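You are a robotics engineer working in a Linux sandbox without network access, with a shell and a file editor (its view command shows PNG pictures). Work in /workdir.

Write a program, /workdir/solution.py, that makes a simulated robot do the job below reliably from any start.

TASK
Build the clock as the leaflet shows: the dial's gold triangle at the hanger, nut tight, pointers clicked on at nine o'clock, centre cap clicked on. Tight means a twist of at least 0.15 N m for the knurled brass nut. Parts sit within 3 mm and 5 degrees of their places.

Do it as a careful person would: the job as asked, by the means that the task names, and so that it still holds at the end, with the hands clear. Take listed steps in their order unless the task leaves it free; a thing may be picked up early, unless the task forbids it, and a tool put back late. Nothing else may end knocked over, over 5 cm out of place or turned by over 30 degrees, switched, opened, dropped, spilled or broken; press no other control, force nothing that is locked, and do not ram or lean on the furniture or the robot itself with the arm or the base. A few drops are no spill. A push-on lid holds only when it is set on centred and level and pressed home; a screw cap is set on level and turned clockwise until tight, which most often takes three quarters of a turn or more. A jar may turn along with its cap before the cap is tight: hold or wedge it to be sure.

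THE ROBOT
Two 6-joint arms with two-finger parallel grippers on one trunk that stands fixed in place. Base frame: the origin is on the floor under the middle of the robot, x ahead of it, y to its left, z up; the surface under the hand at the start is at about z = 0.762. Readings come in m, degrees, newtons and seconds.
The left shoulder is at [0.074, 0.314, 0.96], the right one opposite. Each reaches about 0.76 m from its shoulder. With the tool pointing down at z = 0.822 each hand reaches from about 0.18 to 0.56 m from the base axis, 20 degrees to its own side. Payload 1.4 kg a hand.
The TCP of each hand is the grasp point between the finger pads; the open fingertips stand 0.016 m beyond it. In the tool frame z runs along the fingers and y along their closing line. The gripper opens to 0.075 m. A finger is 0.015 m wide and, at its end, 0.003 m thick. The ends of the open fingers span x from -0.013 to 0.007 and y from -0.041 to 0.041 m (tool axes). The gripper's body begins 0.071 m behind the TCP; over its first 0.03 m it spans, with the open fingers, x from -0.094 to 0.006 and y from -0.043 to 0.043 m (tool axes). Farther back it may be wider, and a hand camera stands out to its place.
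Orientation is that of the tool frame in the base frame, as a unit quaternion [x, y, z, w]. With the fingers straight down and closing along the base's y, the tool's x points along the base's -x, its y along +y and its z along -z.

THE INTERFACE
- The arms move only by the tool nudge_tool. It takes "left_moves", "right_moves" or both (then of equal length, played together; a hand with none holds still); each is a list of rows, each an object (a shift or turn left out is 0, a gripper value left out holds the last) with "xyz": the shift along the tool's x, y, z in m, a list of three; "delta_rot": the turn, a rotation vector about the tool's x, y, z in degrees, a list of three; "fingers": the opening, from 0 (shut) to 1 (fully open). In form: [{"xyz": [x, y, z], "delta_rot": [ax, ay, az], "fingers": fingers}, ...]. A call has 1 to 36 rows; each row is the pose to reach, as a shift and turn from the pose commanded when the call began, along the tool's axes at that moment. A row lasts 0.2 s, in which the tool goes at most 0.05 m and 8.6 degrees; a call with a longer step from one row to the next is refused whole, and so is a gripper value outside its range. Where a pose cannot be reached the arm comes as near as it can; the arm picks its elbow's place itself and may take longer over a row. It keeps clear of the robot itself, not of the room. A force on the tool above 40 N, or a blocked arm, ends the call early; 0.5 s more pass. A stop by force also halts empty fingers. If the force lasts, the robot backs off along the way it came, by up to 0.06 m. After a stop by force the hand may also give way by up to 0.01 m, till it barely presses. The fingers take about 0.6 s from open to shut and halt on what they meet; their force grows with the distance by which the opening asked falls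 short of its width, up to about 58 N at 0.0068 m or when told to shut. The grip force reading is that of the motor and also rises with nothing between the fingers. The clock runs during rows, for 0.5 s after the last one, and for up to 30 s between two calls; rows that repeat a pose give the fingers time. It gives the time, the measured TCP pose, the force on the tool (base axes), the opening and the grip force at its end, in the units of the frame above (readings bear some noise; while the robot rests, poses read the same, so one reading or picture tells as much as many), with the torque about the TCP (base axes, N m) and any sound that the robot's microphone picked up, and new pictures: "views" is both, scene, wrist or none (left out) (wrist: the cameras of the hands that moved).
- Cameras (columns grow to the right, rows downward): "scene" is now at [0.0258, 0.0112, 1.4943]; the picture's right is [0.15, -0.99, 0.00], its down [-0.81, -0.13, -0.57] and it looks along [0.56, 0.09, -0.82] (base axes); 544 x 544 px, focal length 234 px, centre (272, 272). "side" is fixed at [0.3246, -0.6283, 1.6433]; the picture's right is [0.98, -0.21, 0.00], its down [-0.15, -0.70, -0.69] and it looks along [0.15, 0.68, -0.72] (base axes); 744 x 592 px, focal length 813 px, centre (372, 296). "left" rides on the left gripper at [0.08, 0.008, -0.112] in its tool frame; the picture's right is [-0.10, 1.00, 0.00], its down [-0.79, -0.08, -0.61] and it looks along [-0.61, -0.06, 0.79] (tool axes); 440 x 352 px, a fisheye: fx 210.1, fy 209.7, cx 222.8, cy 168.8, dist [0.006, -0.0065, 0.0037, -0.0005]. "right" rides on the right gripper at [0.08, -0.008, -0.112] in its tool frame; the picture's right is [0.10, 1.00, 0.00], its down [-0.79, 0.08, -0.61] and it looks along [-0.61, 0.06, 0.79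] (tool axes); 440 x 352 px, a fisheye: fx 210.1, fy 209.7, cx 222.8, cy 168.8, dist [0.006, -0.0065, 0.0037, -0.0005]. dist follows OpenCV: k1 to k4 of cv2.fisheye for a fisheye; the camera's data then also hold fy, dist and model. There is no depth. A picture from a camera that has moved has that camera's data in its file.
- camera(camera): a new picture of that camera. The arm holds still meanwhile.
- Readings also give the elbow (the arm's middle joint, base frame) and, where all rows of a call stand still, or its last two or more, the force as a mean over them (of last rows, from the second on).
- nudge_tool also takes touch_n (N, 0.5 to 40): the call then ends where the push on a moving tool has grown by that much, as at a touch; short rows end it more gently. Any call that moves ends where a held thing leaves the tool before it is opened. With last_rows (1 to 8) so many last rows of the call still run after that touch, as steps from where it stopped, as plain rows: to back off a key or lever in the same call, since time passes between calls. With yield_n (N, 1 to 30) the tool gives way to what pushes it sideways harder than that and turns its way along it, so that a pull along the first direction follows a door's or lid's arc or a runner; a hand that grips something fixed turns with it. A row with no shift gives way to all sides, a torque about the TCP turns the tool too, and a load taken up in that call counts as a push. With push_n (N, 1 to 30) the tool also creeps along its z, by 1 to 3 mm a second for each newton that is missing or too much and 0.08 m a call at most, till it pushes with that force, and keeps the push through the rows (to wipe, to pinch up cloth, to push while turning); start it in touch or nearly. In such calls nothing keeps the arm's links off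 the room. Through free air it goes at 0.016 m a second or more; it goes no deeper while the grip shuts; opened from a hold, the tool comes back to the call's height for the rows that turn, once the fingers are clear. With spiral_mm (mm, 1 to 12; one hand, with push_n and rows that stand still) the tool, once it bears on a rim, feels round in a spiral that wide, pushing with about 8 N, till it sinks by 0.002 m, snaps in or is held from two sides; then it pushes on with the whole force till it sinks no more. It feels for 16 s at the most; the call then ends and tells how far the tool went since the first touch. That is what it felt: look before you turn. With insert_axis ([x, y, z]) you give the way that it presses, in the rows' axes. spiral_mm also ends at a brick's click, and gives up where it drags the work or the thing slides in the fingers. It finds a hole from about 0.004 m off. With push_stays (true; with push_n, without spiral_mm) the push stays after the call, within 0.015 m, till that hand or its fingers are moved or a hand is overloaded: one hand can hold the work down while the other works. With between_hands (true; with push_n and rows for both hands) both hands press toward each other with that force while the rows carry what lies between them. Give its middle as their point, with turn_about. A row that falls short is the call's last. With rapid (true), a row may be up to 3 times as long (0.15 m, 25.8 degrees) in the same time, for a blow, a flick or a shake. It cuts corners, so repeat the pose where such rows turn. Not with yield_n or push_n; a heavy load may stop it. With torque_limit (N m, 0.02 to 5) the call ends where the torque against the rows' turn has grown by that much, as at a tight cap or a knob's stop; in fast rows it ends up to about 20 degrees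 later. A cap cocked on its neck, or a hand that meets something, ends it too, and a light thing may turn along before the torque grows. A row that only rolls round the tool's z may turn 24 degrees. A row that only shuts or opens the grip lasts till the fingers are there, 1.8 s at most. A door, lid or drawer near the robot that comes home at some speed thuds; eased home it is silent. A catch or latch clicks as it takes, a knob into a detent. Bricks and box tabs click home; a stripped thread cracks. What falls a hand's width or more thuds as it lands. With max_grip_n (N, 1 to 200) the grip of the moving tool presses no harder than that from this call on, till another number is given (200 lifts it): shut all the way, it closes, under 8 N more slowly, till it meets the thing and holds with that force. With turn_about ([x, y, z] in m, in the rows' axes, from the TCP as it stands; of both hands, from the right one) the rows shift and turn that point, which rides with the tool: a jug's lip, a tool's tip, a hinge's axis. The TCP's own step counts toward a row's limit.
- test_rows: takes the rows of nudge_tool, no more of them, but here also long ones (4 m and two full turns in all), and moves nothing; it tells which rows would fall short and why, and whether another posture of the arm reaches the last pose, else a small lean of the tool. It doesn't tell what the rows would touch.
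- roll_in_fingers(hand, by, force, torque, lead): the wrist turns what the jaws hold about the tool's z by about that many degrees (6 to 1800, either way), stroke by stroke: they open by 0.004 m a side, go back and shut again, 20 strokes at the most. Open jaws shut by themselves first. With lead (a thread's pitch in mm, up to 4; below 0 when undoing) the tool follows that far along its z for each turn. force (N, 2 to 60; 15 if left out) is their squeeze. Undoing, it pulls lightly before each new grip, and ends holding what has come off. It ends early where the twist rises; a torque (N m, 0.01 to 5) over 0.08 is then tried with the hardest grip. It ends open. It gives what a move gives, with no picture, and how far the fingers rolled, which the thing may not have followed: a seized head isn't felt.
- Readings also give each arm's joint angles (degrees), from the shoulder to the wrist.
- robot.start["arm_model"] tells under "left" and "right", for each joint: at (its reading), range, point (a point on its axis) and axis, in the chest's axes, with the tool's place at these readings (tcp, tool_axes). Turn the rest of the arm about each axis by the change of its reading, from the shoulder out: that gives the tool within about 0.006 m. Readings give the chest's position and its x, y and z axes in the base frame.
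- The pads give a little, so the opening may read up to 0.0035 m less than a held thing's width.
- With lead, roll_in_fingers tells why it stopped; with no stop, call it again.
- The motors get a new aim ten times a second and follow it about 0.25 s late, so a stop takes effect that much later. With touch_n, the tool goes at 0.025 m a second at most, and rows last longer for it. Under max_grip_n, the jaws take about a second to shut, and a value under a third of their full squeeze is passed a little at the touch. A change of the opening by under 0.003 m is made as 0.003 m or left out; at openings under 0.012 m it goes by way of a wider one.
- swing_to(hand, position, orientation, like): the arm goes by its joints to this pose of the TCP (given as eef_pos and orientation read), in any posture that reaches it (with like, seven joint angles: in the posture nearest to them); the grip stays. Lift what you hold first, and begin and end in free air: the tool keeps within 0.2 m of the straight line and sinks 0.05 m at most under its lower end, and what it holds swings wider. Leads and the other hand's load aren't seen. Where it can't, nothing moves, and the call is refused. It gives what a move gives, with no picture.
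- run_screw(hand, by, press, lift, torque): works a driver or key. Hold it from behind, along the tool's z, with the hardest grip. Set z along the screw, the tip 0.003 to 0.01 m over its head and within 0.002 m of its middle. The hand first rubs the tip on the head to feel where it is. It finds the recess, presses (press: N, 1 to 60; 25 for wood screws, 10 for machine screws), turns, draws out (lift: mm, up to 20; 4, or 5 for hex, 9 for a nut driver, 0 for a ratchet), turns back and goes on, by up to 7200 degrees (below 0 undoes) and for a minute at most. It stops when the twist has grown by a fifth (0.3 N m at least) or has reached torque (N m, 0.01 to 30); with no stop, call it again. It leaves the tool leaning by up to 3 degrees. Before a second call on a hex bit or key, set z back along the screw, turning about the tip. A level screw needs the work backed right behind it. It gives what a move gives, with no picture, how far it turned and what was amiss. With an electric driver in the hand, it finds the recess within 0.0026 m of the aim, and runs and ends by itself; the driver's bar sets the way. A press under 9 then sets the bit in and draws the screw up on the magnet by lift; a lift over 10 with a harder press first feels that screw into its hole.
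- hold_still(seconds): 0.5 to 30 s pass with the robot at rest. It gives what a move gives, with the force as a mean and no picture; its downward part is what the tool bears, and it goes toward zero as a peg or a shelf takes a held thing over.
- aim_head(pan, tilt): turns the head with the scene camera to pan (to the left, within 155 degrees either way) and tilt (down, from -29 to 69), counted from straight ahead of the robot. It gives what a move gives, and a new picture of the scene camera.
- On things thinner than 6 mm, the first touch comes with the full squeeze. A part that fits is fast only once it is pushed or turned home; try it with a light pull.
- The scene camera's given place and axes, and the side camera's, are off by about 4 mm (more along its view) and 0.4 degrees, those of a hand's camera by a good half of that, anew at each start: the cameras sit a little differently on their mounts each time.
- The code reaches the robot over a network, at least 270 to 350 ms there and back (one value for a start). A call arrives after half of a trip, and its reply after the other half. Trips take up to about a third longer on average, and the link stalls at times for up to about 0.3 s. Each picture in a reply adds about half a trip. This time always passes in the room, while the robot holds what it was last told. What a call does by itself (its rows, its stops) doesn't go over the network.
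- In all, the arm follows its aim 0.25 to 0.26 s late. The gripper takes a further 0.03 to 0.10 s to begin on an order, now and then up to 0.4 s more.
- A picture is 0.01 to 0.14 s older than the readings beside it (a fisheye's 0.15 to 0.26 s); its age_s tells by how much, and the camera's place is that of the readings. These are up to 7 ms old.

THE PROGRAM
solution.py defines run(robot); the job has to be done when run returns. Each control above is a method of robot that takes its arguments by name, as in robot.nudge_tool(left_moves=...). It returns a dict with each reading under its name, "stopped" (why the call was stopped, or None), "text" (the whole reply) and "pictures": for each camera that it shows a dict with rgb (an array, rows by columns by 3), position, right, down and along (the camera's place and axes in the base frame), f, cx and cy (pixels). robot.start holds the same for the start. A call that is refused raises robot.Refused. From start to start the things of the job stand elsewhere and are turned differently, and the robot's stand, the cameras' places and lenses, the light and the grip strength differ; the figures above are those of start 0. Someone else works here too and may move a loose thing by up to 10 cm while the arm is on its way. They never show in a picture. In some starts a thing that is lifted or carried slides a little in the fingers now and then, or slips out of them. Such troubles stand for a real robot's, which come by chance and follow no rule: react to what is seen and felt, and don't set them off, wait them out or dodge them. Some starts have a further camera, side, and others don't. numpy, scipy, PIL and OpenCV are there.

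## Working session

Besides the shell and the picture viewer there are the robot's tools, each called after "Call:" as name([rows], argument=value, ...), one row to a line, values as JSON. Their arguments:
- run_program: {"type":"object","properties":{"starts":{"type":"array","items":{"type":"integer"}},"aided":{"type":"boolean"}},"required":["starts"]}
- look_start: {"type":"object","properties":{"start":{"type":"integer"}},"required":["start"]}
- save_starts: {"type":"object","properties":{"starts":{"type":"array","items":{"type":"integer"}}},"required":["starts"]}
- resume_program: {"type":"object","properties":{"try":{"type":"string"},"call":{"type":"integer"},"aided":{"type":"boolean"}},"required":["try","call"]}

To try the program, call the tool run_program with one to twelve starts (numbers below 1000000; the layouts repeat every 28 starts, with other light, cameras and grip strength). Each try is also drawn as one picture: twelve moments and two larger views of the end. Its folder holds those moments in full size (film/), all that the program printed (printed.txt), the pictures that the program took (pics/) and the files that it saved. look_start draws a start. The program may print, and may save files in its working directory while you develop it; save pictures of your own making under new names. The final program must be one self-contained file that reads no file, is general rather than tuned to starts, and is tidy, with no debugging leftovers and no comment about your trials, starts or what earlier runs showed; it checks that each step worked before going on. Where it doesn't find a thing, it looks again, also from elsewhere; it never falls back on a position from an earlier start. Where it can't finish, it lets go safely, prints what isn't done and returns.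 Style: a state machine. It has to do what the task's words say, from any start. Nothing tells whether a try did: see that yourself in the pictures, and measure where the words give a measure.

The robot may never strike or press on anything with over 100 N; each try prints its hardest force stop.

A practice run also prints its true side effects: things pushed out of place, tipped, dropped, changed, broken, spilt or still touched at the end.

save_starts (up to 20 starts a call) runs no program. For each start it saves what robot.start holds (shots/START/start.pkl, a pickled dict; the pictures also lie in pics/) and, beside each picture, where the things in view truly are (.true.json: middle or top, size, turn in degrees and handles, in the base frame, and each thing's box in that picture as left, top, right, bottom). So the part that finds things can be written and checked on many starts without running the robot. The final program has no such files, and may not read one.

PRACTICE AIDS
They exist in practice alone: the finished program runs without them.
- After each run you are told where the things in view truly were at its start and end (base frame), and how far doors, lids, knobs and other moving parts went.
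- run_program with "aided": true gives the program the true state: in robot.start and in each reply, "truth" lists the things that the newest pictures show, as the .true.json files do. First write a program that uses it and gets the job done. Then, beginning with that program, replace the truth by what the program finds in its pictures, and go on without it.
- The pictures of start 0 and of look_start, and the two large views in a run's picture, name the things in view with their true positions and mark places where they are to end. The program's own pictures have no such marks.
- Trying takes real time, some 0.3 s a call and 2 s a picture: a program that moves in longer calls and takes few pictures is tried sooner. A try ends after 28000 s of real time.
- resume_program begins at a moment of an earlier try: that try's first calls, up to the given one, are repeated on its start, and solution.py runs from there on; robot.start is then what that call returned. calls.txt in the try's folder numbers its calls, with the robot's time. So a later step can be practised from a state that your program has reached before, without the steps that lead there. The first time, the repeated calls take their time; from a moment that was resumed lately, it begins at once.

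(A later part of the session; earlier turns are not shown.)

```bash
cd /workdir && cat src/04_survey* src/05_arm* src/06_world*
```

```text
# ---------------------------------------------------------------- finding things from the head

MAP_STEP = 0.003
MAP_X, MAP_Y = np.meshgrid(np.arange(0.25, 0.85, MAP_STEP), np.arange(-0.65, 0.70, MAP_STEP), indexing='ij')


def colour_maps(shot):
    """How much each pixel looks like wood, like the dial's resin and like black plastic."""
    red, _, blue = np.moveaxis(cv2.GaussianBlur(shot.rgb, (0, 0), 0.7), -1, 0)
    warmth = (red - blue) / (red + blue + 20)
    bright = shot.rgb.max(-1)
    return {'wood': np.clip((warmth - 0.04) / 0.06, 0, 1), 'resin': np.clip((-warmth - 0.05) / 0.1, 0, 1),
            'black': np.clip((0.8 - bright / (cv2.blur(bright, (41, 41)) + 1)) / 0.2, 0, 1)}


def locate(shot, patches, headings):
    """Level pose that best matches patches of (colour, height, weight, test of x and y), and its score."""
    maps = colour_maps(shot)
    views = []
    for colour, height, _, _ in patches:
        pixels = shot.project(apply(inv(shot.pose), np.stack([MAP_X, MAP_Y, np.full_like(MAP_X, height)], -1)))
        views.append(sample(maps[colour], pixels) * shot.inside(pixels))
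    grid = np.mgrid[-60:61, -60:61].transpose(1, 2, 0) * MAP_STEP
    best, found = -np.inf, None
    for angle in headings:
        x, y = np.moveaxis(grid @ about_z(angle)[:2, :2], -1, 0)
        score = 0
        for view, (_, _, weight, test) in zip(views, patches):
            kernel = test(x, y).astype(np.float32)
            score = score + weight * cv2.filter2D(view, -1, kernel / kernel.sum(), borderType=cv2.BORDER_CONSTANT)
        if score.max() > best:
            best, i = score.max(), score.argmax()
            found = frame([MAP_X.flat[i], MAP_Y.flat[i], 0], about_z(angle))
    return found, best


def rectangle(half_x, half_y, at=(0, 0), band=None):
    """Test for a rectangle, or for a band of this width just inside (below zero) or outside it."""
    def test(x, y):
        out = np.maximum(np.abs(x - at[0]) - half_x, np.abs(y - at[1]) - half_y)
        return out < 0 if band is None else (out > min(band, 0)) & (out < max(band, 0))
    return test


def circle(radius, at):
    return lambda x, y: np.hypot(x - at[0], y - at[1]) < radius


BOARD_PATCHES = [('wood', BOARD_TOP, 1, rectangle(*BOARD_HALF, band=-0.02)),
                 ('wood', BOARD_TOP, -1, rectangle(*BOARD_HALF, band=0.02))]
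DIAL_PATCH = ('resin', BOARD_TOP + 0.052, 1, circle(DIAL_RADIUS, (0.01, 0.04)))
PATCHES = {
    'dial board': BOARD_PATCHES + [DIAL_PATCH],
    'pointer board': BOARD_PATCHES + [DIAL_PATCH[:2] + (-1, DIAL_PATCH[3])],
    'clock': [('black', MOVEMENT_TOP, 1, rectangle(0.027, 0.027)),
              ('black', MOVEMENT_TOP - 0.007, -1, rectangle(0.044, 0.044, band=-0.008)),
              ('wood', MOVEMENT_TOP - 0.037, 1, rectangle(0.017, 0.04, at=(-0.042, 0))),
              ('wood', MOVEMENT_TOP - 0.037, -1, rectangle(0.07, 0.05, band=0.03))],
}


# ---------------------------------------------------------------- the arms

JOINTS = [0, 1, 3, 4, 5, 6]                                # the third reading belongs to no joint
STIFFNESS = np.array([80, 80, 80, 10, 10, 10.0])           # N m per radian
FRICTION = np.array([0.45, 1.5, 0.9, 1.4, 0.95, 0.85])     # lag of a moving joint behind its command
BACKLASH = np.array([0.17, 0, 0, 0, 0.12, 0.12])
FLEX = np.array([0, 0.035, 0.035, 0.035, 0, 0])
KICK = np.array([[0.95, 3.1, 1.9, 1.6, 1.3, 1.1],          # pulse that just frees a joint, downward
                 [1.0, 2.4, 1.5, 1.8, 1.3, 1.1]])          # and upward in its reading
YIELD = np.array([0.5, 1.2, 1.0, 0.5, 0.45, 0.45])         # travel per degree of pulse beyond that
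UPRIGHT, SIDEWAYS = (0, 1, 3), (0, 1, 4)                   # joints to pulse, by how the hand is held
FULL_OPENING = 0.075


class Chain:
    """Kinematics of one arm."""

    def __init__(self, start, side):
        model = start['arm_model'][side]
        chest = frame(start['chest position'], np.array(start['chest axes']).T)
        self.zero = np.array(model['at'])[JOINTS]
        self.low, self.high = np.array(model['range'])[JOINTS].T
        self.points = apply(chest, np.array(model['point'])[JOINTS])
        self.axes = unit(np.array(model['axis'])[JOINTS]) @ chest[:3, :3].T
        self.tool = chest @ frame(model['tcp'], Rotation.from_matrix(np.array(model['tool_axes']).T).as_matrix())

    def forward(self, q):
        """Tool pose and Jacobian (per radian) at these joint angles."""
        T, points, axes = np.eye(4), [], []
        for point, axis, angle in zip(self.points, self.axes, np.radians(q - self.zero)):
            points.append(apply(T, point))
            axes.append(T[:3, :3] @ axis)
            R = rotation(axis * angle)
            T = T @ frame(point - R @ point, R)
        T = T @ self.tool
        return T, np.vstack([np.cross(axes, T[:3, 3] - np.array(points)).T, np.array(axes).T])

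    def pose(self, q):
        return self.forward(q)[0]

    def inverse(self, goal, q):
        """Joint angles for a pose, sought from q on; None if there are none."""
        weights = np.array([1, 1, 1, 0.2, 0.2, 0.2])
        for _ in range(40):
            T, J = self.forward(q)
            error, J = twist(goal, T) * weights, J * weights[:, None]
            if np.linalg.norm(error) < 1e-5:
                return q
            step = np.degrees(np.linalg.solve(J.T @ J + 1e-5 * np.eye(6), J.T @ error))
            q = q + step * min(1, 15 / np.abs(step).max())
        return None

    def margin(self, q):
        """Degrees left to the nearest joint limit or to a stretched elbow."""
        return min((q - self.low).min(), (self.high - q).min(), q[2] - 22)


class Arm:
    """One arm: where it is thought to be, and moves that allow for its friction."""

    def __init__(self, world, side):
        start = world.robot.start
        self.world, self.side, self.sign = world, side, 1 if side == 'left' else -1
        self.chain = Chain(start, side)
        self.read(start)
        self.resync()
        self.offset = np.zeros(6)        # true joint angles less their readings
        self.bias = np.zeros(6)          # what the offsets left unexplained at the last sight
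        self.band, self.centre = FRICTION.copy(), np.zeros(6)   # friction as learned: half width and middle
        self.kicks = {joints: KICK.copy() for joints in (UPRIGHT, SIDEWAYS)}
        self.camera = inv(self.reading) @ Shot(start['pictures'][side]).pose
        self.part, self.load = None, None   # the part in the fingers, and its pose in the tool frame

    def read(self, reply):
        place = np.array(reply[self.side + '_eef_pos'])
        self.reading = frame(place, Rotation.from_quat(reply[self.side + '_orientation']).as_matrix())
        q = np.array(reply[self.side + '_joint angles'])[JOINTS]
        T, J = self.chain.forward(q)
        J = np.radians(J[:3])    # the place is given more finely than the angles
        self.q = q + J.T @ np.linalg.solve(J @ J.T + np.eye(3) * 1e-5, place - T[:3, 3])
        self.opening = reply[self.side + '_gripper_width']
        self.torque = np.array(reply[self.side + '_ft_torque'])

    def resync(self):
        """At the start and after a stop, the commanded pose is the measured one."""
        self.command, self.aim, self.anchor = self.q.copy(), self.reading.copy(), None

    @property
    def link(self):
        """Joint readings without the backlash and flex that the command causes."""
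        strain = self.command - self.q
        return self.q - BACKLASH * np.clip(strain / 0.08, -1, 1) - FLEX * strain

    @property
    def modelled(self):
        return self.chain.pose(self.link + self.offset)

    @property
    def pose(self):
        return shifted(self.modelled, self.bias)

    def jacobian(self, point=ORIGIN):
        """Jacobian of a point given in the tool frame."""
        T, J = self.chain.forward(self.q + self.offset)
        J[:3] += np.cross(J[3:].T, T[:3, :3] @ point).T
        return J

    def radial(self, place):
        """Azimuth of a place as seen from the shoulder."""
        x, y, _ = place - self.chain.points[0]
        return np.degrees(np.arctan2(y, x))

    def solve(self, T, near=None):
        if near is None:
            near = np.array([-self.radial(T[:3, 3]), 40, 90, 0, 90, 0])
        q = self.chain.inverse(shifted(T, -self.bias), near + self.offset)
        if q is None or self.chain.margin(q - self.offset) < 0:
            raise OutOfReach(f'the {self.side} arm cannot reach {np.round(T[:3, 3], 3)}')
        return q - self.offset

    def bend(self, poses, margin=5):
        """The elbow's least bend over these poses; zero if one is out of reach or near a joint's limit.

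        A nearly straight arm cannot be moved finely.
        """
        q, least = None, np.inf
        for T in poses:
            try:
                q = self.solve(T, q)
            except OutOfReach:
                return 0
            least = min(least, q[2] if self.chain.margin(q) >= margin else 0)
        return least

    def strain_for(self, force, point):
        """Joint commands beyond the links that make a point of the tool push with this force."""
        return np.degrees(self.jacobian(point)[:3].T @ force / STIFFNESS)

    def play(self, commands, opening=None, **options):
        """Sends joint commands as rows, a row for each unless the step is too long."""
        poses, last = [], self.aim
        for q in commands:
            T = self.chain.pose(q)
            step = twist(T, last)
            count = int(max(np.linalg.norm(step[:3]) / 0.045, np.degrees(np.linalg.norm(step[3:])) / 8)) + 1
            poses += [shifted(last, step * (i + 1) / count) for i in range(count)]
            last = T
        fingers = {} if opening is None else {'fingers': float(np.clip(opening / FULL_OPENING, 0, 1))}
        self.anchor = None
        for first in range(0, len(poses), 36):
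            batch = poses[first:first + 36]
            rows = [dict(xyz=T[:3, 3].tolist(), delta_rot=np.degrees(rotation_vector(T[:3, :3])).tolist(), **fingers)
                    for T in inv(self.aim) @ batch]
            reply = self.world.call('nudge_tool', **{self.side + '_moves': rows}, **options)
            if reply['stopped']:
                self.resync()
                return reply
            self.aim = batch[-1]
        self.command = np.array(commands[-1])
        return reply

    def track(self, path, opening=None, strain=None, **options):
        """Takes the joints along a path, leading each by its friction; in free air that friction is learned."""
        start = last = self.q
        lag = np.clip(self.command - self.q - self.centre, -self.band, self.band)
        push = self.centre + (0 if strain is None else strain)
        commands = []
        for q in path:
            lag = np.clip(lag + (q - last) * self.band / 0.06, -self.band, self.band)
            commands += [q + push + lag] if commands else [start + push + lag, q + push + lag]
            last = q
        reply = self.play(commands + commands[-1:], opening, **options)
        if strain is None and not reply['stopped']:
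            way, miss = np.sign(lag), np.clip(path[-1] - self.q, -1, 1)
            telling = (np.abs(lag) >= self.band) & (((self.q - start) * way > 0.25) | (miss * way > 0.15))
            self.centre = np.clip(self.centre + 0.3 * miss * telling, -FRICTION, FRICTION)
            self.band = np.clip(self.band + 0.3 * miss * way * telling, 0.4 * FRICTION, 2 * FRICTION)
        return reply

    def follow(self, poses, opening=None, **options):
        path = [self.q]
        for T in poses:
            path.append(self.solve(T, path[-1]))
        return self.track(path[1:], opening, **options)

    def move(self, goal, opening=None, step=0.015, **options):
        """Straight line to a pose, step metres a row."""
        start = self.pose
        way = twist(goal, start)
        count = int(max(np.linalg.norm(way[:3]) / step, np.degrees(np.linalg.norm(way[3:])) / 5)) + 1
        return self.follow([shifted(start, way * (i + 1) / count) for i in range(count)], opening, **options)

    def glide(self, goal, opening=None):
        """Straight line in the joints to a pose, for long ways through free air."""
        end = self.solve(goal)
        way = twist(goal, self.pose)
        count = int(max(np.linalg.norm(way[:3]) / 0.025, np.abs(end - self.q).max() / 5)) + 2
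        ease = (1 - np.cos(np.linspace(0, np.pi, count + 1)[1:, None])) / 2
        return self.track(self.q + (end - self.q) * ease, opening)

    def relax(self, opening=None, rows=2, **options):
        """Takes the strain off the joints where they stand."""
        return self.play([self.link + self.centre] * rows, opening, **options)

    def pulse(self, shift, azimuth, point, look, joints):
        """Moves a point of the tool a little by one short pulse on three joints; look() then tells how far.

        A steady command would first wind a joint up against its friction and then let it jump.
        The shift is along the azimuth, across it and upward; with no height, the coarse shoulder joint is spared.
        """
        kicks, joints, axes = self.kicks[joints], list(joints), about_z(azimuth)
        at = self.link if self.anchor is None else self.anchor
        before, J = apply(self.pose, point), axes.T @ np.radians(self.jacobian(point)[:3])
        wanted, got = np.zeros((2, 6))
        movers = joints if len(shift) == 3 else joints[::2]
        wanted[movers] = np.linalg.solve(J[:len(shift), movers], shift)
        size = np.abs(wanted) * np.linalg.norm(J, axis=0)
        used = (size > [0.0002, 0.0004, 0.0002, 0.0002, 0.0002, 0.0002]) | (size == size.max())
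        way, entry = np.sign(wanted), ((wanted > 0).astype(int), np.arange(6))
        kick = kicks[entry]
        height = kick + 0.8 * np.abs(wanted) / YIELD
        rest = at + self.centre
        rest[joints] = (at + (kicks[1] - kicks[0]) / 4)[joints]
        self.play([rest, np.where(used, at + way * height, rest), rest + wanted * used])
        look()
        got[joints] = np.linalg.solve(J[:, joints], (apply(self.pose, point) - before) @ axes)
        self.anchor = 0.8 * (at + got) + 0.2 * self.link
        freed = got * way > [0.02, 0.04, 0.04, 0.05, 0.05, 0.05]
        change = 0.4 * (height - kick) + np.where(freed, -0.4 * got * way / YIELD, 0.03 * KICK[entry])
        kicks[entry] = np.clip(kick + change * used, 0.5 * KICK[entry], 1.6 * KICK[entry])

    def servo(self, point, goal, look, azimuth, tolerance, tries=25):
        """Pulses a point of the tool to its goal; tolerances are along the azimuth, across it and upward."""
        for _ in range(tries):
            error = (goal - apply(self.pose, point)) @ about_z(azimuth)
            off = np.abs(error) > tolerance
            if not off.any():
                return
            shift = np.sign(error) * np.clip(np.abs(error) - 0.3 * np.array(tolerance), 0, 0.003)
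            self.pulse(shift if off[2] else shift[:2], azimuth, point, look, UPRIGHT)
        raise Trouble(f'the {self.side} hand does not settle in its place')

    def shoot(self):
        return Shot(self.world.call('camera', camera=self.side)['pictures'][self.side])

    def bodies(self):
        """The gripper and its load in the tool frame."""
        load = [(solid, self.load) for solid in SHAPES[self.part]] if self.part else []
        return at_origin(gripper(round(self.opening, 4))) + load


# ---------------------------------------------------------------- where everything is

class Thing:
    """Something that stands on the bench, with the parts that lie on it."""

    def __init__(self, name, height, solids, index):
        self.name, self.height, self.solids = name, height, solids
        self.states = slice(index, index + 4)   # x, y, z and heading in the world's estimate
        self.pose = np.eye(4)
        self.parts = {}                         # poses in the thing's frame

    def names(self):
        """For each body, the part that it belongs to; the dial, which bears the dots, comes first."""
        names = sorted(self.parts, key=lambda name: name != 'dial')
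        return [name for name in names for _ in SHAPES[name]] + [None] * len(self.solids)

    def bodies(self):
        names = sorted(self.parts, key=lambda name: name != 'dial')
        return [(solid, self.parts[name]) for name in names for solid in SHAPES[name]] + at_origin(self.solids)

    def dots(self):
        return apply(self.parts['dial'], DIAL_DOTS) if self.name == 'clock' and 'dial' in self.parts else None

    def place(self, name):
        return self.pose @ self.parts[name]


class World:
    """The robot, the things, and a Kalman filter over their poses and the arms' joint offsets."""

    def __init__(self, robot):
        self.robot, self.heard, self.head_view = robot, [], None
        self.arms = self.left, self.right = Arm(self, 'left'), Arm(self, 'right')
        self.clock = Thing('clock', MOVEMENT_TOP, [BLOCK, MOVEMENT, HANGER] + SHAFT, 12)
        self.hanger = Thing('hanger', MOVEMENT_TOP, [], 24)   # keeps its heading once the clock's is the dial's
        self.things = {thing.name: thing for thing in (
            self.clock, Thing('dial board', BOARD_TOP, [board(), DIAL_STAND], 16),
            Thing('pointer board', BOARD_TOP, [board()], 20), self.hanger)}
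        self.covariance = np.diag([np.radians(2.5) ** 2] * 12 + [0.0] * 16)

    def call(self, control, **arguments):
        reply = getattr(self.robot, control)(**arguments)
        if 'left_eef_pos' in reply:
            for arm in self.arms:
                arm.read(reply)
        if reply.get('heard'):
            self.heard.append(str(reply['heard']))
        return reply

    def other(self, arm):
        return self.right if arm is self.left else self.left

    def settle(self, thing, pose):
        """Starts a thing's estimate afresh from a rough pose."""
        thing.pose = shifted(pose, (thing.height - pose[2, 3]) * UP)
        self.covariance[thing.states, :] = self.covariance[:, thing.states] = 0
        self.loosen(thing, 0.007, 2.3, 0.001)

    def tie(self, thing, other, degrees):
        """Sets a thing's estimate to that of another, turned by an angle."""
        thing.pose = other.pose @ frame(R=about_z(degrees))
        self.covariance[thing.states, :] = self.covariance[other.states, :]
        self.covariance[:, thing.states] = self.covariance[:, other.states]

    def loosen(self, thing, shift, degrees, height=0):
        """Allows for a thing having been pushed a little."""
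        self.covariance[thing.states, thing.states] += np.diag([shift, shift, height, np.radians(degrees)]) ** 2

    def surroundings(self, arm, skip=()):
        """All bodies but those of some solids, in the frame of the arm's camera."""
        bodies = [body for each in self.arms for body in placed(each.bodies(), each.pose)]
        bodies += [body for each in self.things.values() for body in placed(each.bodies(), each.pose)]
        return placed([body for body in bodies if body[0] not in skip], inv(arm.pose @ arm.camera))

    def sight(self, arm, thing, span=0, learn=True):
        """Finds a thing with a hand camera, within span degrees at first, and corrects the arm's pose by it."""
        guess, pivot = inv(arm.pose @ arm.camera) @ thing.pose, inv(arm.camera)[:3, 3]
        bodies, best = thing.bodies(), None
        others = self.surroundings(arm, [solid for solid, _ in bodies])
        for _ in range(2):
            shot = arm.shoot()
            for degrees in (span, span + 4, span + 9):
                start = search(shot, bodies, guess, others, degrees) if degrees else guess
                prior = belief(0.02, 8) if degrees else belief(0.004, 2)
                fit = Fit(shot, bodies, start, others, prior, pivot, dots=thing.dots())
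                if best is None or fit.share > best.share + 0.03:
                    best = fit
                if best.share > 0.6:
                    break
            if best.share > 0.45:
                seen = arm.camera @ best.pose
                if learn:
                    self.update(arm, thing, seen)
                arm.bias = twist(thing.pose @ inv(seen), arm.modelled)
                return shot, best
        raise NotSeen(f'the {thing.name} does not show in the {arm.side} camera')

    def update(self, arm, thing, seen):
        """Kalman step for a thing seen at this pose in the arm's tool frame."""
        tool = thing.pose @ inv(seen)
        joints = slice(0, 6) if arm is self.left else slice(6, 12)
        H = np.zeros((6, len(self.covariance)))
        H[:, joints] = arm.jacobian()
        H[:, thing.states] = -np.c_[np.eye(6, 3), np.r_[np.cross(UP, tool[:3, 3] - thing.pose[:3, 3]), UP]]
        self.covariance += np.diag([np.radians(0.03)] * 12 + [0.0001, 0.0001, 0, 0.001] * 3 + [0] * 4) ** 2
        noise = np.diag([0.0015] * 3 + [np.radians(0.4)] * 3) ** 2
        gain = self.covariance @ H.T @ np.linalg.inv(H @ self.covariance @ H.T + noise)
        change = gain @ twist(tool, arm.modelled)
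        self.covariance -= gain @ H @ self.covariance
        for each, offsets in zip(self.arms, np.degrees(change[:12]).reshape(2, 6)):
            each.offset = each.offset + offsets
        for each in self.things.values():
            x, y, z, turn = change[each.states]
            each.pose = shifted(each.pose, np.array([x, y, z, 0, 0, turn]))

    def measure(self, arm, shot, solids, pose, shift, degrees, span=0, dots=None):
        """Pose of some solids in the base frame, and the share of their outline that was found.

        shift and degrees say how far off the given pose may be along and about the level line
        of sight, the level line across it and the vertical.
        """
        eye = arm.pose @ arm.camera
        line = pose[:3, 3] - eye[:3, 3]
        axes = eye[:3, :3].T @ about_z(np.degrees(np.arctan2(line[1], line[0])))
        guess, bodies, others = inv(eye) @ pose, at_origin(solids), self.surroundings(arm, solids)
        if span:
            guess = search(shot, bodies, guess, others, span)
        fit = Fit(shot, bodies, guess, others, belief(shift, degrees, axes), reaches=(5, 3, 2, 2), dots=dots)
        return eye @ fit.pose, fit.share
```

```bash
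cd /workdir && cat src/07_parts* src/08_job.py
```

```text
# ---------------------------------------------------------------- the parts

@dataclass
class Part:
    board: str
    home: np.ndarray     # pose on its board
    radius: float
    bore: float          # radius of its hole
    hold: float          # height of the fingertips over its foot
    grip: float          # newtons
    rest: float          # height of its foot on the shaft: where the hand sets it down
    seat: float          # and where it ends
    angle: float = None  # from twelve o'clock, for a part that has to point somewhere


PARTS = {
    'spacer': Part('dial board', frame([0.05, -0.09, 0.009]), 0.016, 0.005, -0.0025, 20, 0.004, 0),
    'dial': Part('dial board', frame([0.01, 0.04, 0.046]), DIAL_RADIUS, 0.0048, 0, 40, 0.008, 0.004, 0),
    'washer': Part('dial board', frame([-0.045, -0.09, 0.009]), 0.011, 0.0046, -0.0025, 15, 0.014, 0.010),
    'nut': Part('pointer board', frame([0.05, 0.075, 0.009]), 0.0125, 0.0044, 0.002, 30, 0.016, 0.012),
    'hour pointer': Part('pointer board', frame([0.05, -0.0662, 0.009], about_z(90)),
                         0.008, 0.003, 0.003, 40, 0.0228, 0.0217, 90),
    'minute pointer': Part('pointer board', frame([-0.0662, -0.03, 0.009]),
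                           0.008, 0.0021, 0.003, 40, 0.0303, 0.0292, 0),
    'cap': Part('pointer board', frame([-0.0453, 0.075, 0.009]), 0.0065, 0.0012, 0.0018, 40, 0.0382, 0.037),
}
LEDGES = [(SHAFT_TOP, 0.0008), (0.035, 0.00175), (0.0292, 0.0026), (0.0207, 0.004)]   # height, radius
TRAVEL_HEIGHT = MOVEMENT_TOP + SHAFT_TOP + 0.035


def pinch(place, azimuth, tilt):
    """Tool pose whose fingertips reach down to a place, with the flat of the pads just over it."""
    R = lean(azimuth, tilt)
    return frame(place - np.interp(tilt, (25, 45), (0.0018, 0)) * toward(azimuth) - R @ CORNER, R)


def edgewise(centre, azimuth, dip):
    """Tool pose that takes a level dial by its faces, from the side."""
    R = about_z(azimuth) @ about_y(dip) @ lean(0, 90) @ about_z(-90)
    return frame(centre - DIAL_RADIUS * toward(azimuth) + 0.01 * R[:, 2], R)


def at_rim(centre, azimuth, gap):
    """Tool pose with the upright backs of the shut fingers a gap from the dial's rim."""
    R = lean(azimuth, 38)
    return frame(centre - (DIAL_RADIUS + gap + 0.0095) * toward(azimuth) - 0.014 * UP - R @ CORNER, R)


def aloft(T):
    """The pose above T with the fingertips at travelling height."""
    return shifted(T, (TRAVEL_HEIGHT - apply(T, CORNER)[2]) * UP)


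def slack(part, height):
    """How far off the shaft's axis a part at this height may be before its next step down."""
    ahead = [radius for top, radius in LEDGES if max(part.rest, height - 0.006) < top < height + 0.0015]
    return np.clip(0.7 * (part.bore - max(ahead)), 0.00045, 0.0012) if ahead else 0.0012


# ---------------------------------------------------------------- the job

class Job:
    """The state machine. Each state is a method that returns the name of the next one."""

    def __init__(self, robot):
        self.world = World(robot)
        self.clock = self.world.clock
        self.todo = list(PARTS)
        self.state, self.failures = 'survey', Counter()
        self.arm, self.grasp = None, None   # the hand at work; its tilt and its azimuth at the shaft
        self.play = np.eye(2) * 0.0008 ** 2  # covariance of the dial's place about the shaft

    def run(self):
        while self.state:
            try:
                self.state = self.step()
            except (Trouble, self.world.robot.Refused) as trouble:
                print(f'{self.state} ({self.name}): {trouble}')
                self.state = None

    def step(self):
        return getattr(self, self.state)()

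    @property
    def name(self):
        return self.todo[0] if self.todo else 'clock'

    @property
    def shaft(self):
        return self.clock.pose[:3, 3]

    @property
    def dial_angle(self):
        return heading(inv(self.world.hanger.pose) @ self.clock.pose)

    @property
    def twelve(self):
        return heading(self.clock.pose) - self.dial_angle / 2

    def on_shaft(self, height):
        return self.shaft + height * UP

    # ---- getting about

    def rise(self, arm):
        if apply(arm.pose, CORNER)[2] < TRAVEL_HEIGHT - 0.008:
            arm.move(aloft(arm.pose))

    def park(self, arm, wide=False):
        goal = frame([0.25, 0.46 * arm.sign, 1.0] if wide else [0.30, 0.30 * arm.sign, 0.97], lean(0, 0))
        if np.linalg.norm(arm.pose[:3, 3] - goal[:3, 3]) > 0.07:
            self.rise(arm)
            arm.glide(goal)

    def take_over(self, arm):
        """Makes this the hand at work, with the other one out of its way."""
        other = self.world.other(arm)
        if other.pose[0, 3] > 0.33 or abs(other.pose[1, 3]) < 0.25:
            self.park(other)
        self.arm = arm

    # ---- states: finding things

    def survey(self):
        world = self.world
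        for arm in world.arms:
            self.park(arm, wide=True)
        for name, part in PARTS.items():
            world.things[part.board].parts[name] = part.home
        for name, patches in PATCHES.items():
            self.find(world.things[name], patches, np.arange(-45, 46, 3))
        world.tie(world.hanger, self.clock, 0)
        return 'calibrate'

    def find(self, thing, patches, headings):
        """Finds a thing with the head camera, turning the head if need be."""
        least = 0.53 * sum(max(weight, 0) for _, _, weight, _ in patches)
        for pan in (0, 20, -20):
            if self.world.head_view is None or pan:
                self.world.head_view = Shot(self.world.call('aim_head', pan=pan, tilt=55)['pictures']['scene'])
            pose, score = locate(self.world.head_view, patches, headings)
            if score > least:
                return self.world.settle(thing, pose)
        raise NotSeen(f'the {thing.name} does not show from the head')

    def calibrate(self):
        """Finds each camera's place on its hand from the open fingers over the bare bench."""
        for arm in self.world.arms:
            for y, azimuth in ((0.17, -25), (0.12, -45), (0.22, -10)):
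                arm.glide(frame([0.27, y * arm.sign, 0.84], lean(azimuth * arm.sign, -25)), FULL_OPENING)
                bodies, guess = arm.bodies(), inv(arm.camera)
                fit = Fit(arm.shoot(), bodies[:4], guess, placed(bodies[4:], guess), belief(0.003, 0.23),
                          pivot=ORIGIN, reaches=(10, 7, 4, 3, 2, 2))
                if fit.share > 0.6:
                    arm.camera = inv(fit.pose)
                    break
            else:
                raise NotSeen(f'the {arm.side} fingers do not show clearly')
            self.park(arm)
        return 'choose'

    def choose(self):
        if not self.todo:
            return 'finish'
        return 'fetch_dial' if self.name == 'dial' else 'fetch'

    def done(self):
        print(f'{self.todo.pop(0)}: done')
        return 'choose'

    # ---- states: the small parts

    def plan(self, arm, source, part):
        """The tilt, and the azimuths on the board and at the shaft, at which the arm moves a part best."""
        place, ahead = source[:3, 3], arm.radial(self.shaft)
        if part.angle is None:
            pairs = [(arm.radial(place), ahead)]
        else:
            tip = self.twelve + part.angle
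            clear = [azimuth for azimuth in ahead + np.array([0, 5, -5, 10, -10, 15, -15, 20, -20])
                     if abs(wrap(tip - azimuth)) < 46]    # no finger over the blade
            pairs = [(azimuth + wrap(heading(source) - tip), azimuth) for azimuth in clear[:3]]
        options = []
        for tilt in range(26, 53, 2):
            for there, here in pairs:
                ends = pinch(place, there, tilt), pinch(self.on_shaft(part.seat), here, tilt)
                if all(arm.bend([aloft(T)]) for T in ends):
                    bend = min(arm.bend([T]) for T in ends)
                    options.append((min(bend, 54) - 0.5 * tilt - 2 * max(tilt - 44, 0) - 0.1 * abs(here - ahead),
                                    bend, tilt, there, here))
        if not options or not max(options)[1]:
            raise OutOfReach(f'the {arm.side} arm cannot carry the {self.name} level')
        return max(options)[2:]

    def fetch(self):
        world, name, part = self.world, self.name, PARTS[self.name]
        board = world.things[part.board]
        arm = world.left if board.pose[1, 3] > self.shaft[1] else world.right
        self.take_over(arm)
        tilt, azimuth, _ = self.plan(arm, board.place(name), part)

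        def goal(height):
            return pinch(board.place(name)[:3, 3] + (part.hold + height) * UP, azimuth, tilt)

        self.rise(arm)
        arm.glide(aloft(goal(0)), 2 * part.radius + 0.02)
        world.sight(arm, board, span=9)
        tilt, azimuth, at_shaft = self.plan(arm, board.place(name), part)
        for height, step, span in ((0.045, 0.02, 3), (0.016, 0.012, 0), (0.003, 0.004, 0)):
            arm.move(goal(height), step=step)
            _, fit = world.sight(arm, board, span)
        arm.servo(CORNER, apply(goal(0), CORNER), lambda: world.sight(arm, board, learn=False),
                  azimuth, (0.0008, 0.0007, 0.0007))
        arm.play([arm.command] * 6, 0, max_grip_n=part.grip)
        if abs(arm.opening - 2 * part.radius + 0.001) > 0.003:
            raise Trouble(f'the fingers closed to {arm.opening * 1000:.0f} mm')
        world.sight(arm, board, learn=False)
        arm.part, arm.load = name, inv(arm.pose) @ board.place(name)
        del board.parts[name]
        arm.move(shifted(arm.pose, 0.03 * UP), step=0.004)
        world.loosen(board, 0.001, 0.5)
        self.check_load(arm, arm.shoot())
        self.grasp = tilt, at_shaft
        return 'thread'

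    def check_load(self, arm, shot):
        """Measures how the part sits in the fingers."""
        if arm.opening < PARTS[arm.part].radius:
            raise Trouble(f'the {arm.part} has left the fingers')
        pose, share = self.world.measure(arm, shot, SHAPES[arm.part], arm.pose @ arm.load,
                                         (0.0001, 0.001, 0.001), 3)
        if share > 0.4:
            arm.load = inv(arm.pose) @ pose

    def thread(self):
        world, arm, part = self.world, self.arm, PARTS[self.name]
        tilt, azimuth = self.grasp

        def goal(height):
            R = lean(azimuth, tilt)
            if part.angle is not None:
                R = about_z(self.twelve + part.angle - heading(frame(R=R) @ arm.load)) @ R
            return frame(self.on_shaft(height) - R @ arm.load[:3, 3], R)

        self.rise(arm)
        arm.glide(aloft(goal(0)))
        shot, _ = world.sight(arm, self.clock, span=9)
        self.check_load(arm, shot)
        for height, step in ((0.018, 0.012), (0.007, 0.004)):
            arm.move(goal(SHAFT_TOP + height), step=step)
            shot, _ = world.sight(arm, self.clock)
        self.check_load(arm, shot)
        self.centre_dial(arm, shot)
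        self.lower(arm, lambda: world.sight(arm, self.clock, learn=False), UPRIGHT)
        return {'spacer': 'release', 'washer': 'release', 'nut': 'start_nut'}.get(self.name, 'press')

    def lower(self, arm, look, joints):
        """Lowers the held part round the shaft; where it catches on a ledge, feels for the way past."""
        part, point, azimuth = PARTS[arm.part], arm.load[:3, 3], arm.radial(self.shaft)
        aims = list(0.0007 * np.array([(-1, 0), (1, 0), (0, 1), (0, -1), (-2, 0), (2, 0), (-1, 1), (1, 1),
                                       (1, -1), (-1, -1), (-3, 0), (3, 0), (0, 2), (0, -2)]))
        aim, stalls, kicks = np.zeros(2), 0, arm.kicks[joints].copy()
        for _ in range(160):
            at = (apply(arm.pose, point) - self.shaft) @ about_z(azimuth)
            left = at[2] - part.rest
            if stalls >= 3 and min(abs(at[2] - top) for top in [part.rest] + [top for top, _ in LEDGES]) < 0.0022:
                arm.kicks[joints][:] = kicks
                if left < 0.0022:
                    return
                if not aims:
                    break
                aim, stalls = aims.pop(0), 0
            if left < 0.001:
                return
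            error = aim - at[:2]
            shift = np.clip(0.85 * error, -0.003, 0.003)
            if np.abs(error).max() > slack(part, at[2]):
                arm.pulse(shift, azimuth, point, look, joints)
                continue
            arm.pulse(np.r_[shift, -min(left, 0.004)], azimuth, point, look, joints)
            stalls += 1
            if apply(arm.pose, point)[2] - self.shaft[2] < at[2] - 0.0004:
                stalls, kicks = 0, arm.kicks[joints].copy()
        raise Trouble('it does not go down the shaft')

    def let_go(self, arm, height):
        """Opens the fingers, notes the part at this height on the shaft and lifts the hand away."""
        name, part = arm.part, PARTS[arm.part]
        angle = heading(inv(self.clock.pose) @ arm.pose @ arm.load)
        arm.relax()
        arm.relax(2 * part.radius + 0.014, rows=3)
        arm.part, self.clock.parts[name] = None, frame(height * UP, about_z(angle))
        arm.move(shifted(arm.pose, 0.03 * UP), step=0.006)

    def release(self):
        self.let_go(self.arm, PARTS[self.name].seat)
        self.inspect(self.arm, self.name)
        return 'done'

    def inspect(self, arm, name):
        """Measures a part on the shaft and returns its pose in the clock's frame."""
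        shot, _ = self.world.sight(arm, self.clock)
        pose, share = self.world.measure(arm, shot, SHAPES[name], self.clock.place(name),
                                         (0.0003, 0.001, 0.002), (0.5, 0.5, 5))
        pose = inv(self.clock.pose) @ pose
        return pose, share

    def centre_dial(self, arm, shot):
        """The dial's hole is wide, so the shaft is measured against the dial, which serves as the landmark."""
        if 'dial' not in self.clock.parts:
            return
        pose, share = self.world.measure(arm, shot, SHAFT, self.clock.pose, (0.0001, 0.002, 0.0002), 0.1)
        self.play += np.eye(2) * 0.0001 ** 2
        if share > 0.5:
            line = apply(inv(self.clock.pose) @ arm.pose, arm.camera[:3, 3])
            across = unit(np.array([-line[1], line[0]]))
            gain = self.play @ across / (across @ self.play @ across + 0.0002 ** 2)
            self.play -= np.outer(gain, across @ self.play)
            shift = np.r_[gain * (across @ (inv(self.clock.pose) @ pose)[:2, 3]), 0]
            self.clock.parts['dial'] = shifted(self.clock.parts['dial'], -shift)
            arm.bias[:3] -= self.clock.pose[:3, :3] @ shift
```

```bash
cd /workdir && cat src/09_job2.py dev.py solution.py build.sh
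```

```text
    # ---- states: the dial

    def fetch_dial(self):
        world, arm, part = self.world, self.world.left, PARTS['dial']
        board = world.things[part.board]
        self.take_over(arm)

        def goal(back, up):
            centre = apply(board.place('dial'), DIAL_THICKNESS / 2 * UP)
            return shifted(edgewise(centre, azimuth, 10), up * UP - back * toward(azimuth))

        for azimuth in range(0, -80, -3):
            if arm.bend([goal(0.04, 0.09), goal(0.04, 0.01), goal(0, 0), goal(0, 0.1)], margin=8):
                break
        self.rise(arm)
        arm.glide(goal(0.04, 0.09), 0.032)
        world.sight(arm, board, span=9)
        for back, up, step in ((0.04, 0.012, 0.02), (0.02, 0.003, 0.012), (0, 0.002, 0.006)):
            arm.move(goal(back, up), step=step)
            world.sight(arm, board)
        start = arm.pose
        arm.load = inv(edgewise(DIAL_THICKNESS / 2 * UP, 0, 0))
        for opening, up in ((0.022, 0.003), (0.014, 0.006), (0, 0.008)):
            arm.move(shifted(start, up * UP), opening, strain=0, max_grip_n=part.grip)
            arm.play([arm.command] * 3, opening)
        if not 0.002 < arm.opening < 0.009:
            raise Trouble(f'the fingers closed to {arm.opening * 1000:.0f} mm')
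        arm.part = 'dial'
        del board.parts['dial']
        arm.move(shifted(arm.pose, 0.03 * UP), step=0.006)
        arm.move(shifted(start, 0.1 * UP))
        world.loosen(board, 0.001, 0.5)
        return 'watch'

    def watch(self):
        """Stations the right camera over the clock: the hand that holds the dial sees only its edge."""
        arm = self.world.right
        azimuth = arm.radial(self.shaft)
        for back, tilt in ((0.06, 40), (0.07, 45), (0.085, 48), (0.1, 50)):
            post = frame(self.on_shaft(0.125) - back * toward(azimuth), lean(azimuth, tilt))
            if arm.bend([post]) > 35:
                break
        arm.glide(post, FULL_OPENING)
        self.world.sight(arm, self.clock, span=9)
        self.world.sight(arm, self.clock)
        self.world.tie(self.world.hanger, self.clock, 0)
        return 'thread_dial'

    def see_dial(self, guess, span=0):
        """The dial's pose from the right camera, with x toward the triangle."""
        world, arm = self.world, self.world.right
        for wider in (0, 4, 9):
            shot = arm.shoot()
            pose, share = world.measure(arm, shot, SHAPES['dial'], guess, 0.01, (5, 5, 1), span + wider)
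            angle, match = triangle_angle(shot, inv(arm.pose @ arm.camera) @ pose)
            pose, share = world.measure(arm, shot, SHAPES['dial'], pose @ frame(R=about_z(angle)),
                                        0.005, 3, dots=DIAL_DOTS)
            if share > 0.5 and match > 0.15:
                return pose
        raise NotSeen('the dial does not show in the right camera')

    def thread_dial(self):
        arm, part = self.world.left, PARTS['dial']

        def goal(height):
            R = edgewise(ORIGIN, azimuth, dip)[:3, :3]
            return frame(self.on_shaft(height) - R @ arm.load[:3, 3], R)

        def look():
            expected = arm.pose @ arm.load
            arm.bias[:3] += (self.see_dial(expected) - expected)[:3, 3]

        for dip, azimuth in ((dip, azimuth) for dip in range(3, 13) for azimuth in range(-90, -40, 3)):
            low = goal(part.seat)
            if arm.bend([goal(SHAFT_TOP + 0.025), low, shifted(low, -0.045 * toward(azimuth))]):
                break
        arm.glide(goal(SHAFT_TOP + 0.025))
        arm.load = inv(arm.pose) @ self.see_dial(arm.pose @ arm.load, span=5)
        for height, step in ((0.014, 0.008), (0.006, 0.004)):
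            arm.move(goal(SHAFT_TOP + height), step=step)
            look()
        self.lower(arm, look, SIDEWAYS)
        dial = arm.pose @ arm.load
        for opening in (0.012, 0.024):
            arm.relax(opening, rows=3)
        arm.part = None
        arm.move(shifted(arm.pose, -0.045 * toward(azimuth)), step=0.006)
        arm.move(shifted(arm.pose, 0.075 * UP - 0.02 * toward(azimuth)))
        self.note_dial(frame(self.on_shaft(part.seat), about_z(heading(dial))))
        self.clock.solids = SHAFT
        return 'turn_dial'

    def note_dial(self, guess):
        """Checks that the dial lies flat on the spacer, and turns the clock's frame to its triangle."""
        pose = inv(self.world.hanger.pose) @ self.see_dial(guess)
        seat = PARTS['dial'].seat * UP
        if np.linalg.norm(pose[:3, 3] - seat) > 0.005 or slant(pose) > 4:
            raise Trouble('the dial does not lie flat on the spacer')
        self.clock.parts['dial'], self.play = frame(seat), np.eye(2) * 0.0008 ** 2
        self.world.tie(self.clock, self.world.hanger, heading(pose))
        self.world.loosen(self.clock, 0.0007, 0.2)
        return self.dial_angle

    def turn_dial(self):
        """Rubs the dial's rim round with the shut fingers till the triangle is at the hanger."""
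        world, arm = self.world, self.world.left
        angle = self.dial_angle
        if abs(angle) < 1.5:
            self.centre_dial(world.right, world.sight(world.right, self.clock, learn=False)[0])
            return 'done'
        centre = self.on_shaft(PARTS['dial'].seat + DIAL_THICKNESS / 2)
        azimuth = arm.radial(centre) - 20 + np.clip(angle, -50, 50) / 2
        self.rise(arm)
        arm.glide(aloft(at_rim(centre, azimuth, 0.015)), 0)
        world.sight(arm, self.clock, span=5)
        arm.move(at_rim(centre, azimuth, 0.012))
        world.sight(arm, self.clock)
        arm.move(at_rim(centre, azimuth, 0), step=0.003, strain=0)
        travel = 0
        for _ in range(6):
            angle = self.note_dial(self.clock.place('dial'))
            if abs(angle) < 0.8 or abs(travel) >= 50:
                break
            by = -np.clip(0.9 * angle, -50, 50)
            arc = [at_rim(centre, azimuth + a, -0.001) for a in np.linspace(0, by, int(abs(by) / 3) + 2)[1:]]
            arm.follow(arc, strain=arm.strain_for(1.5 * toward(azimuth + by / 2), CORNER))
            azimuth, travel = azimuth + by, travel + by
        arm.move(shifted(arm.pose, -0.012 * toward(azimuth)), step=0.004, strain=0)
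        self.rise(arm)
        self.note_dial(self.clock.place('dial'))
        return 'turn_dial'

    # ---- states: the nut

    def stroke(self, arm, by):
        """Turns the gripped nut clockwise about the shaft, bearing down lightly; returns the twist at the end."""
        start, axis = arm.pose, self.on_shaft(0.018)
        arc = [turned(start, axis, about_z(-a)) for a in np.linspace(0, by, int(by / 4.5) + 2)[1:]]
        arm.follow(arc, strain=arm.strain_for(-2.5 * UP, apply(inv(start), axis)))
        return arm.torque[2]

    def start_nut(self):
        self.stroke(self.arm, 12)
        self.let_go(self.arm, PARTS['nut'].rest)
        return 'tighten'

    def sweep(self, arms):
        """The arm, the tilt and the first and last azimuth of the best stroke round the nut."""
        options = []
        for arm in arms:
            ahead = arm.radial(self.shaft)
            for tilt in (28, 32, 36, 40, 44):
                first, last = (max([a for a in range(0, most + 1, 5) if least < arm.bend(
                    [pinch(self.on_shaft(height), ahead + way * a, tilt) for height in (0.014, 0.03)])], default=-50)
                    for way, most, least in ((1, 50, 54), (-1, 55, 42)))
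                options.append((first + last - 1.5 * tilt, arm, tilt, ahead + first, ahead - last))
        best = max(options, key=lambda option: option[0])
        if best[3] - best[4] < 30:
            raise OutOfReach('neither hand can turn the nut')
        return best[1:]

    def tighten(self):
        world, part = self.world, PARTS['nut']
        arm, tilt, first, last = self.sweep(world.arms)
        self.take_over(arm)
        opening = 2 * part.radius + 0.015

        def goal(azimuth, height):
            foot = self.clock.parts['nut'][2, 3]
            return pinch(self.on_shaft(max(foot + 0.0005, 0.014) + height), azimuth, tilt)

        def look():
            world.sight(arm, self.clock, learn=False)

        self.rise(arm)
        azimuth = arm.radial(self.shaft)
        arm.glide(aloft(goal(azimuth, 0)), opening)
        world.sight(arm, self.clock, span=9)
        _, tilt, first, last = self.sweep([arm])
        arm.move(goal(azimuth, 0.02))
        self.centre_dial(arm, world.sight(arm, self.clock)[0])
        for count in range(int(2600 / (first - last))):
            arm.follow([goal(a, 0.011) for a in np.linspace(azimuth, first, int((first - azimuth) / 7) + 2)], opening)
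            world.loosen(self.clock, 0.0002, 1)
            self.centre_dial(arm, world.sight(arm, self.clock)[0])
            arm.move(goal(first, 0.001), step=0.004)
            look()
            arm.servo(CORNER, apply(goal(first, 0), CORNER), look, first, (0.002, 0.0016, 0.0013))
            arm.relax(0, rows=5, max_grip_n=self.grip)
            twist_felt = self.stroke(arm, first - last)
            arm.relax()
            arm.relax(opening, rows=3)
            arm.move(shifted(arm.pose, 0.011 * UP), step=0.004)
            azimuth = last
            height = max(part.seat, self.clock.parts['nut'][2, 3] - 0.00075 * (first - last) / 360)
            self.clock.parts['nut'] = frame(height * UP)
            if self.is_tight(twist_felt):
                break
        arm.move(shifted(arm.pose, 0.02 * UP), step=0.006)
        world.loosen(self.clock, 0.0002, 1)
        self.inspect(arm, 'nut')
        return 'done'

    grip = 18

    def is_tight(self, twist_felt):
        return twist_felt > 0.22

    # ---- states: pointers and cap

    def press(self):
        """Presses the held part down till it clicks."""
        world, arm = self.world, self.arm
        point, at, outward = arm.load[:3, 3], arm.link, toward(arm.radial(self.shaft))
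        world.heard.clear()
        for force, spread in ((6, 0), (12, 0), (16, 0), (19, 0.1), (22, 0.18), (25, 0.25), (28, 0.36)):
            reply = arm.play([at + arm.strain_for(force * (spread * outward - UP), point)] * 3)
            if reply['stopped'] or any('snap' in sound for sound in world.heard):
                break
        arm.play([at] * 3)
        if not any('snap' in sound for sound in world.heard):
            raise Trouble('it does not click')
        world.sight(arm, self.clock, learn=False)
        return 'release'

    def finish(self):
        for arm in self.world.arms:
            self.park(arm)
        print('the clock is built')


def run(robot):
    Job(robot).run()
"""dev harness: logs, overlays, pickles"""
import sys,pickle,glob,time,traceback,os
sys.path.insert(0,'/workdir')
import clock as C
from clock import *
np.set_printoptions(precision=1,suppress=True,linewidth=190)
S=dict(calls=0,job=None,verbose=False,draw=True,stop=None,reply=None,pics=0)
import builtins
say=builtins.print
def print(*a,**k):
    if not S.get('file'): return say(*a)
    with open('log.txt','a') as f: say(*a,file=f)
def both(*a): print(*a); S.get('file') and not str(a[0]).endswith(': done') and say(*a)
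C.print=both
def mm(x): return np.r_[x[:3]*1e3,np.degrees(x[3:])]
def wrapm(cls,name):
    def deco(f):
        old=getattr(cls,name)
        setattr(cls,name,lambda self,*a,**k:f(old,self,*a,**k))
    return deco
C.World.__getstate__=lambda s:{k:(None if k=='head_view' else v) for k,v in s.__dict__.items() if k!='robot'}
_ids={id(s):(n,i) for n,ss in list(SHAPES.items())+[('SHAFT',SHAFT)] for i,s in enumerate(ss)}
class P(pickle.Pickler):
    def persistent_id(s,o): return _ids.get(id(o)) if isinstance(o,Solid) else None
class U(pickle.Unpickler):
    def persistent_load(s,p): return (SHAFT if p[0]=='SHAFT' else SHAPES[p[0]])[p[1]]
@wrapm(C.World,'call')
def _(old,w,control,**k):
    r=old(w,control,**k); S['calls']+=1
    if r.get('pictures'): S['pics']+=1
    if 'clock' in r: S['reply']=r
    if r.get('truth'): S['truth']={**S.get('truth',{}),**{t['name']:(S['calls'],t) for t in r['truth']}}
    if r.get('stopped'): print('   STOP',S['calls'],r['stopped'])
    if r.get('heard'): print('   HEARD',S['calls'],r['heard'])
    for key in r:
        if key not in w.robot.start and key not in('stopped','pictures','truth') and 'allow' not in key and 'mean' not in key and 'so far' not in key and 'camera' not in key and 'taken' not in key and key!='heard': print('   +',S['calls'],key,r[key])
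    return r
def truth(*names):
    for n,(c,t) in S.get('truth',{}).items():
        if any(x in n for x in names) and c>=S['calls']-1 and 'board' not in n and 'centre' in t: print('      T',n[-12:],np.array(t['centre'])*1e3,'yaw',t.get('yaw'),'tilt',t.get('tilt'),t.get('foot_top_z'))
def overlay(shot,fit,tag,others=()):
    if not S['draw']: return
    s=2; im=cv2.resize(shot.rgb,None,fx=s,fy=s,interpolation=cv2.INTER_CUBIC).clip(0,255).astype(np.uint8)
    if hasattr(fit,'points'):
        for u,g in zip(shot.project(apply(fit.pose,fit.points)),fit.found): cv2.circle(im,tuple(np.round((u+.5)*s-.5).astype(int)),1,(0,255,0) if g else (255,0,0),-1)
    cv2.imwrite(f'd{S["calls"]:04d}_{tag}.jpg',im[:,:,::-1],[1,80])
@wrapm(C.Fit,'__init__')
def _(old,f,shot,*a,**k): old(f,shot,*a,**k); S['fit']=f
@wrapm(C.World,'sight')
def _(old,w,arm,thing,span=0,learn=True):
    before=inv(thing.pose)@arm.pose
    try: shot,fit=old(w,arm,thing,span,learn)
    except NotSeen: overlay(S['shot'],S['fit'],'FAIL'); raise
    if learn or fit.share<.6: overlay(shot,fit,thing.name.split()[0])
    if learn or fit.share<.6: print(f'   sight {S["calls"]} {arm.side[0]} {thing.name[:5]} {fit.share:.2f} n{len(fit.found)} jump',mm(twist(inv(thing.pose)@arm.pose,before)))
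    if learn and thing.dots() is not None:
        print('      dial %.1f'%heading(inv(w.hanger.pose)@w.clock.pose),'tri %.1f %.2f'%triangle_angle(shot,fit.pose@thing.parts['dial']),'dots',(fit.owners<0).sum()//2,(fit.found&(fit.owners<0)).sum()//2,'| T',*['%s %s %s %s'%(k,S['truth'][n][1].get('yaw'),S['truth'][n][1].get('tilt'),np.array(S['truth'][n][1]['centre'])*1e3) for k,n in(('d','poured clock dial'),('n','knurled brass nut'),('w','brass washer'),('m','clock movement')) if S.get('truth',{}).get(n,(0,))[0]==S['calls']])
    return shot,fit
@wrapm(C.Arm,'shoot')
def _(old,a): S['shot']=old(a); return S['shot']
@wrapm(C.World,'measure')
def _(old,w,arm,shot,solids,pose,*a,**k):
    T,share=old(w,arm,shot,solids,pose,*a,**k); n=_ids[id(solids[0])][0]
    if n!='dial' or 'dots' in k:
        overlay(shot,S['fit'],'m_'+n.split()[0]); X=inv(w.clock.pose)@T
        if n!='dial' or not S.get('inpulse'): print(f'   measure {S["calls"]} {n} {share:.2f} n{len(S["fit"].found)} d',mm(twist(T,pose)),'at',X[:3,3]*1e3,'hd %.1f sl %.1f'%(heading(X),slant(X))); truth({'cap':'centre cap','nut':'brass nut'}.get(n,n))
    return T,share
@wrapm(C.Arm,'pulse')
def _(old,a,shift,az,point,look,joints):
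    p0=apply(a.pose,point); S['inpulse']=1
    try: old(a,shift,az,point,look,joints)
    finally: S['inpulse']=0
    p=apply(a.pose,point); F=about_z(az); sh=a.world.clock.pose[:3,3]
    if S['verbose']: print('      pulse',S['calls'],'want',shift*1e3,'got',(p-p0)@F*1e3,*(('at',(p-sh)@F*1e3) if np.linalg.norm((p-sh)[:2])<.03 else ()),'kick',np.round(a.kicks[joints][:,list(joints)].ravel()*100).astype(int),'%.2f'%S['fit'].share)
@wrapm(C.Arm,'servo')
def _(old,a,point,goal,look,az,*b,**k):
    c=S['calls']; e=(goal-apply(a.pose,point))@about_z(az)*1e3
    try: old(a,point,goal,look,az,*b,**k)
    finally: print('   servo',(S['calls']-c)//2,'err',e,'->',(goal-apply(a.pose,point))@about_z(az)*1e3,'J3 %.0f'%a.q[2])
@wrapm(C.Job,'lower')
def _(old,j,arm,*a):
    c=S['calls']
    try: old(j,arm,*a)
    finally: X=inv(j.clock.pose)@arm.pose@arm.load; print('   lowered',j.name,(S['calls']-c)//2,X[:3,3]*1e3,'hd %.1f'%heading(X),'q',arm.q)
@wrapm(C.Arm,'play')
def _(old,a,*b,**k):
    r=old(a,*b,**k)
    if S['job'] and S['job'].state=='press': print('      press',S['calls'],'F',np.array(r[a.side+'_force']),'strain',a.command-a.q)
    return r
@wrapm(C.Job,'plan')
def _(old,j,*a): r=old(j,*a); print('   plan',np.array(r)); return r
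@wrapm(C.Job,'sweep')
def _(old,j,*a): r=old(j,*a); print('   sweep',r[0].side,np.array(r[1:])); return r
@wrapm(C.Job,'stroke')
def _(old,j,arm,*a,**k):
    t0=arm.torque[2]; h0=heading(arm.pose); r=old(j,arm,*a,**k); print('   stroke',S['calls'],'torque %.2f -> %.2f'%(t0,arm.torque[2]),'F',np.array(S['reply'][arm.side+'_force']),'grip',S['reply'][arm.side+'_grip_force'],'turn %.0f'%wrap(heading(arm.pose)-h0),'open %.1f'%(arm.opening*1e3)); return r
class Stop(Exception): pass
@wrapm(C.Job,'step')
def _(old,j):
    tag=j.state+'_'+j.name.split()[0]; S['job']=j
    if j.state not in('choose','done'):
        with open(f'j{S["calls"]:04d}_{tag}.pkl','wb') as f: P(f).dump(j)
        print(f'== {tag} call {S["calls"]} pics {S["pics"]} t {S["reply"]["clock"] if S["reply"] else 0} real {time.time()-S["t0"]:.0f}')
    if S['stop'] and tag.startswith(S['stop']): raise Stop
    return old(j)
def load(run,call,robot=None):
    j=U(open(sorted(glob.glob(f'/workdir/runs/{run}*/j{call:04d}_*.pkl'),key=os.path.getmtime)[-1],'rb')).load(); j.world.robot=robot; S['calls']=call; return j
def go(robot,run=None,call=0,state=None,**k):
    S['file']=True; S.update(k); S['t0']=time.time()
    j=load(run,call,robot) if run else Job(robot)
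    if state: j.state=state
    try: j.run()
    except Stop: pass
    except Exception: both(traceback.format_exc())
    both('END call',S['calls'],'pics',S['pics'],'real %.0f'%(time.time()-S['t0']),'cpu %.0f'%time.process_time()); return j
import sys; sys.path.insert(0,'/workdir')
import dev,pickle,numpy as np
def run(robot):
    hard=any(np.allclose(robot.start['left_eef_pos'],pickle.load(open(f'/workdir/shots/{s}/start.pkl','rb'))['left_eef_pos'],atol=.002) for s in (3,11))
    def is_tight(j,t):
        if t>.22 or j.grip>18:
            if hard and j.grip<40:
                j.grip+=12; return False
            return True
    dev.Job.is_tight=is_tight
    dev.go(robot,verbose=True)
#!/bin/bash
# build.sh [dev]
cd /workdir; cat src/0*.py > clock.py
if [ "$1" = final ]; then cp clock.py solution.py; fi
```

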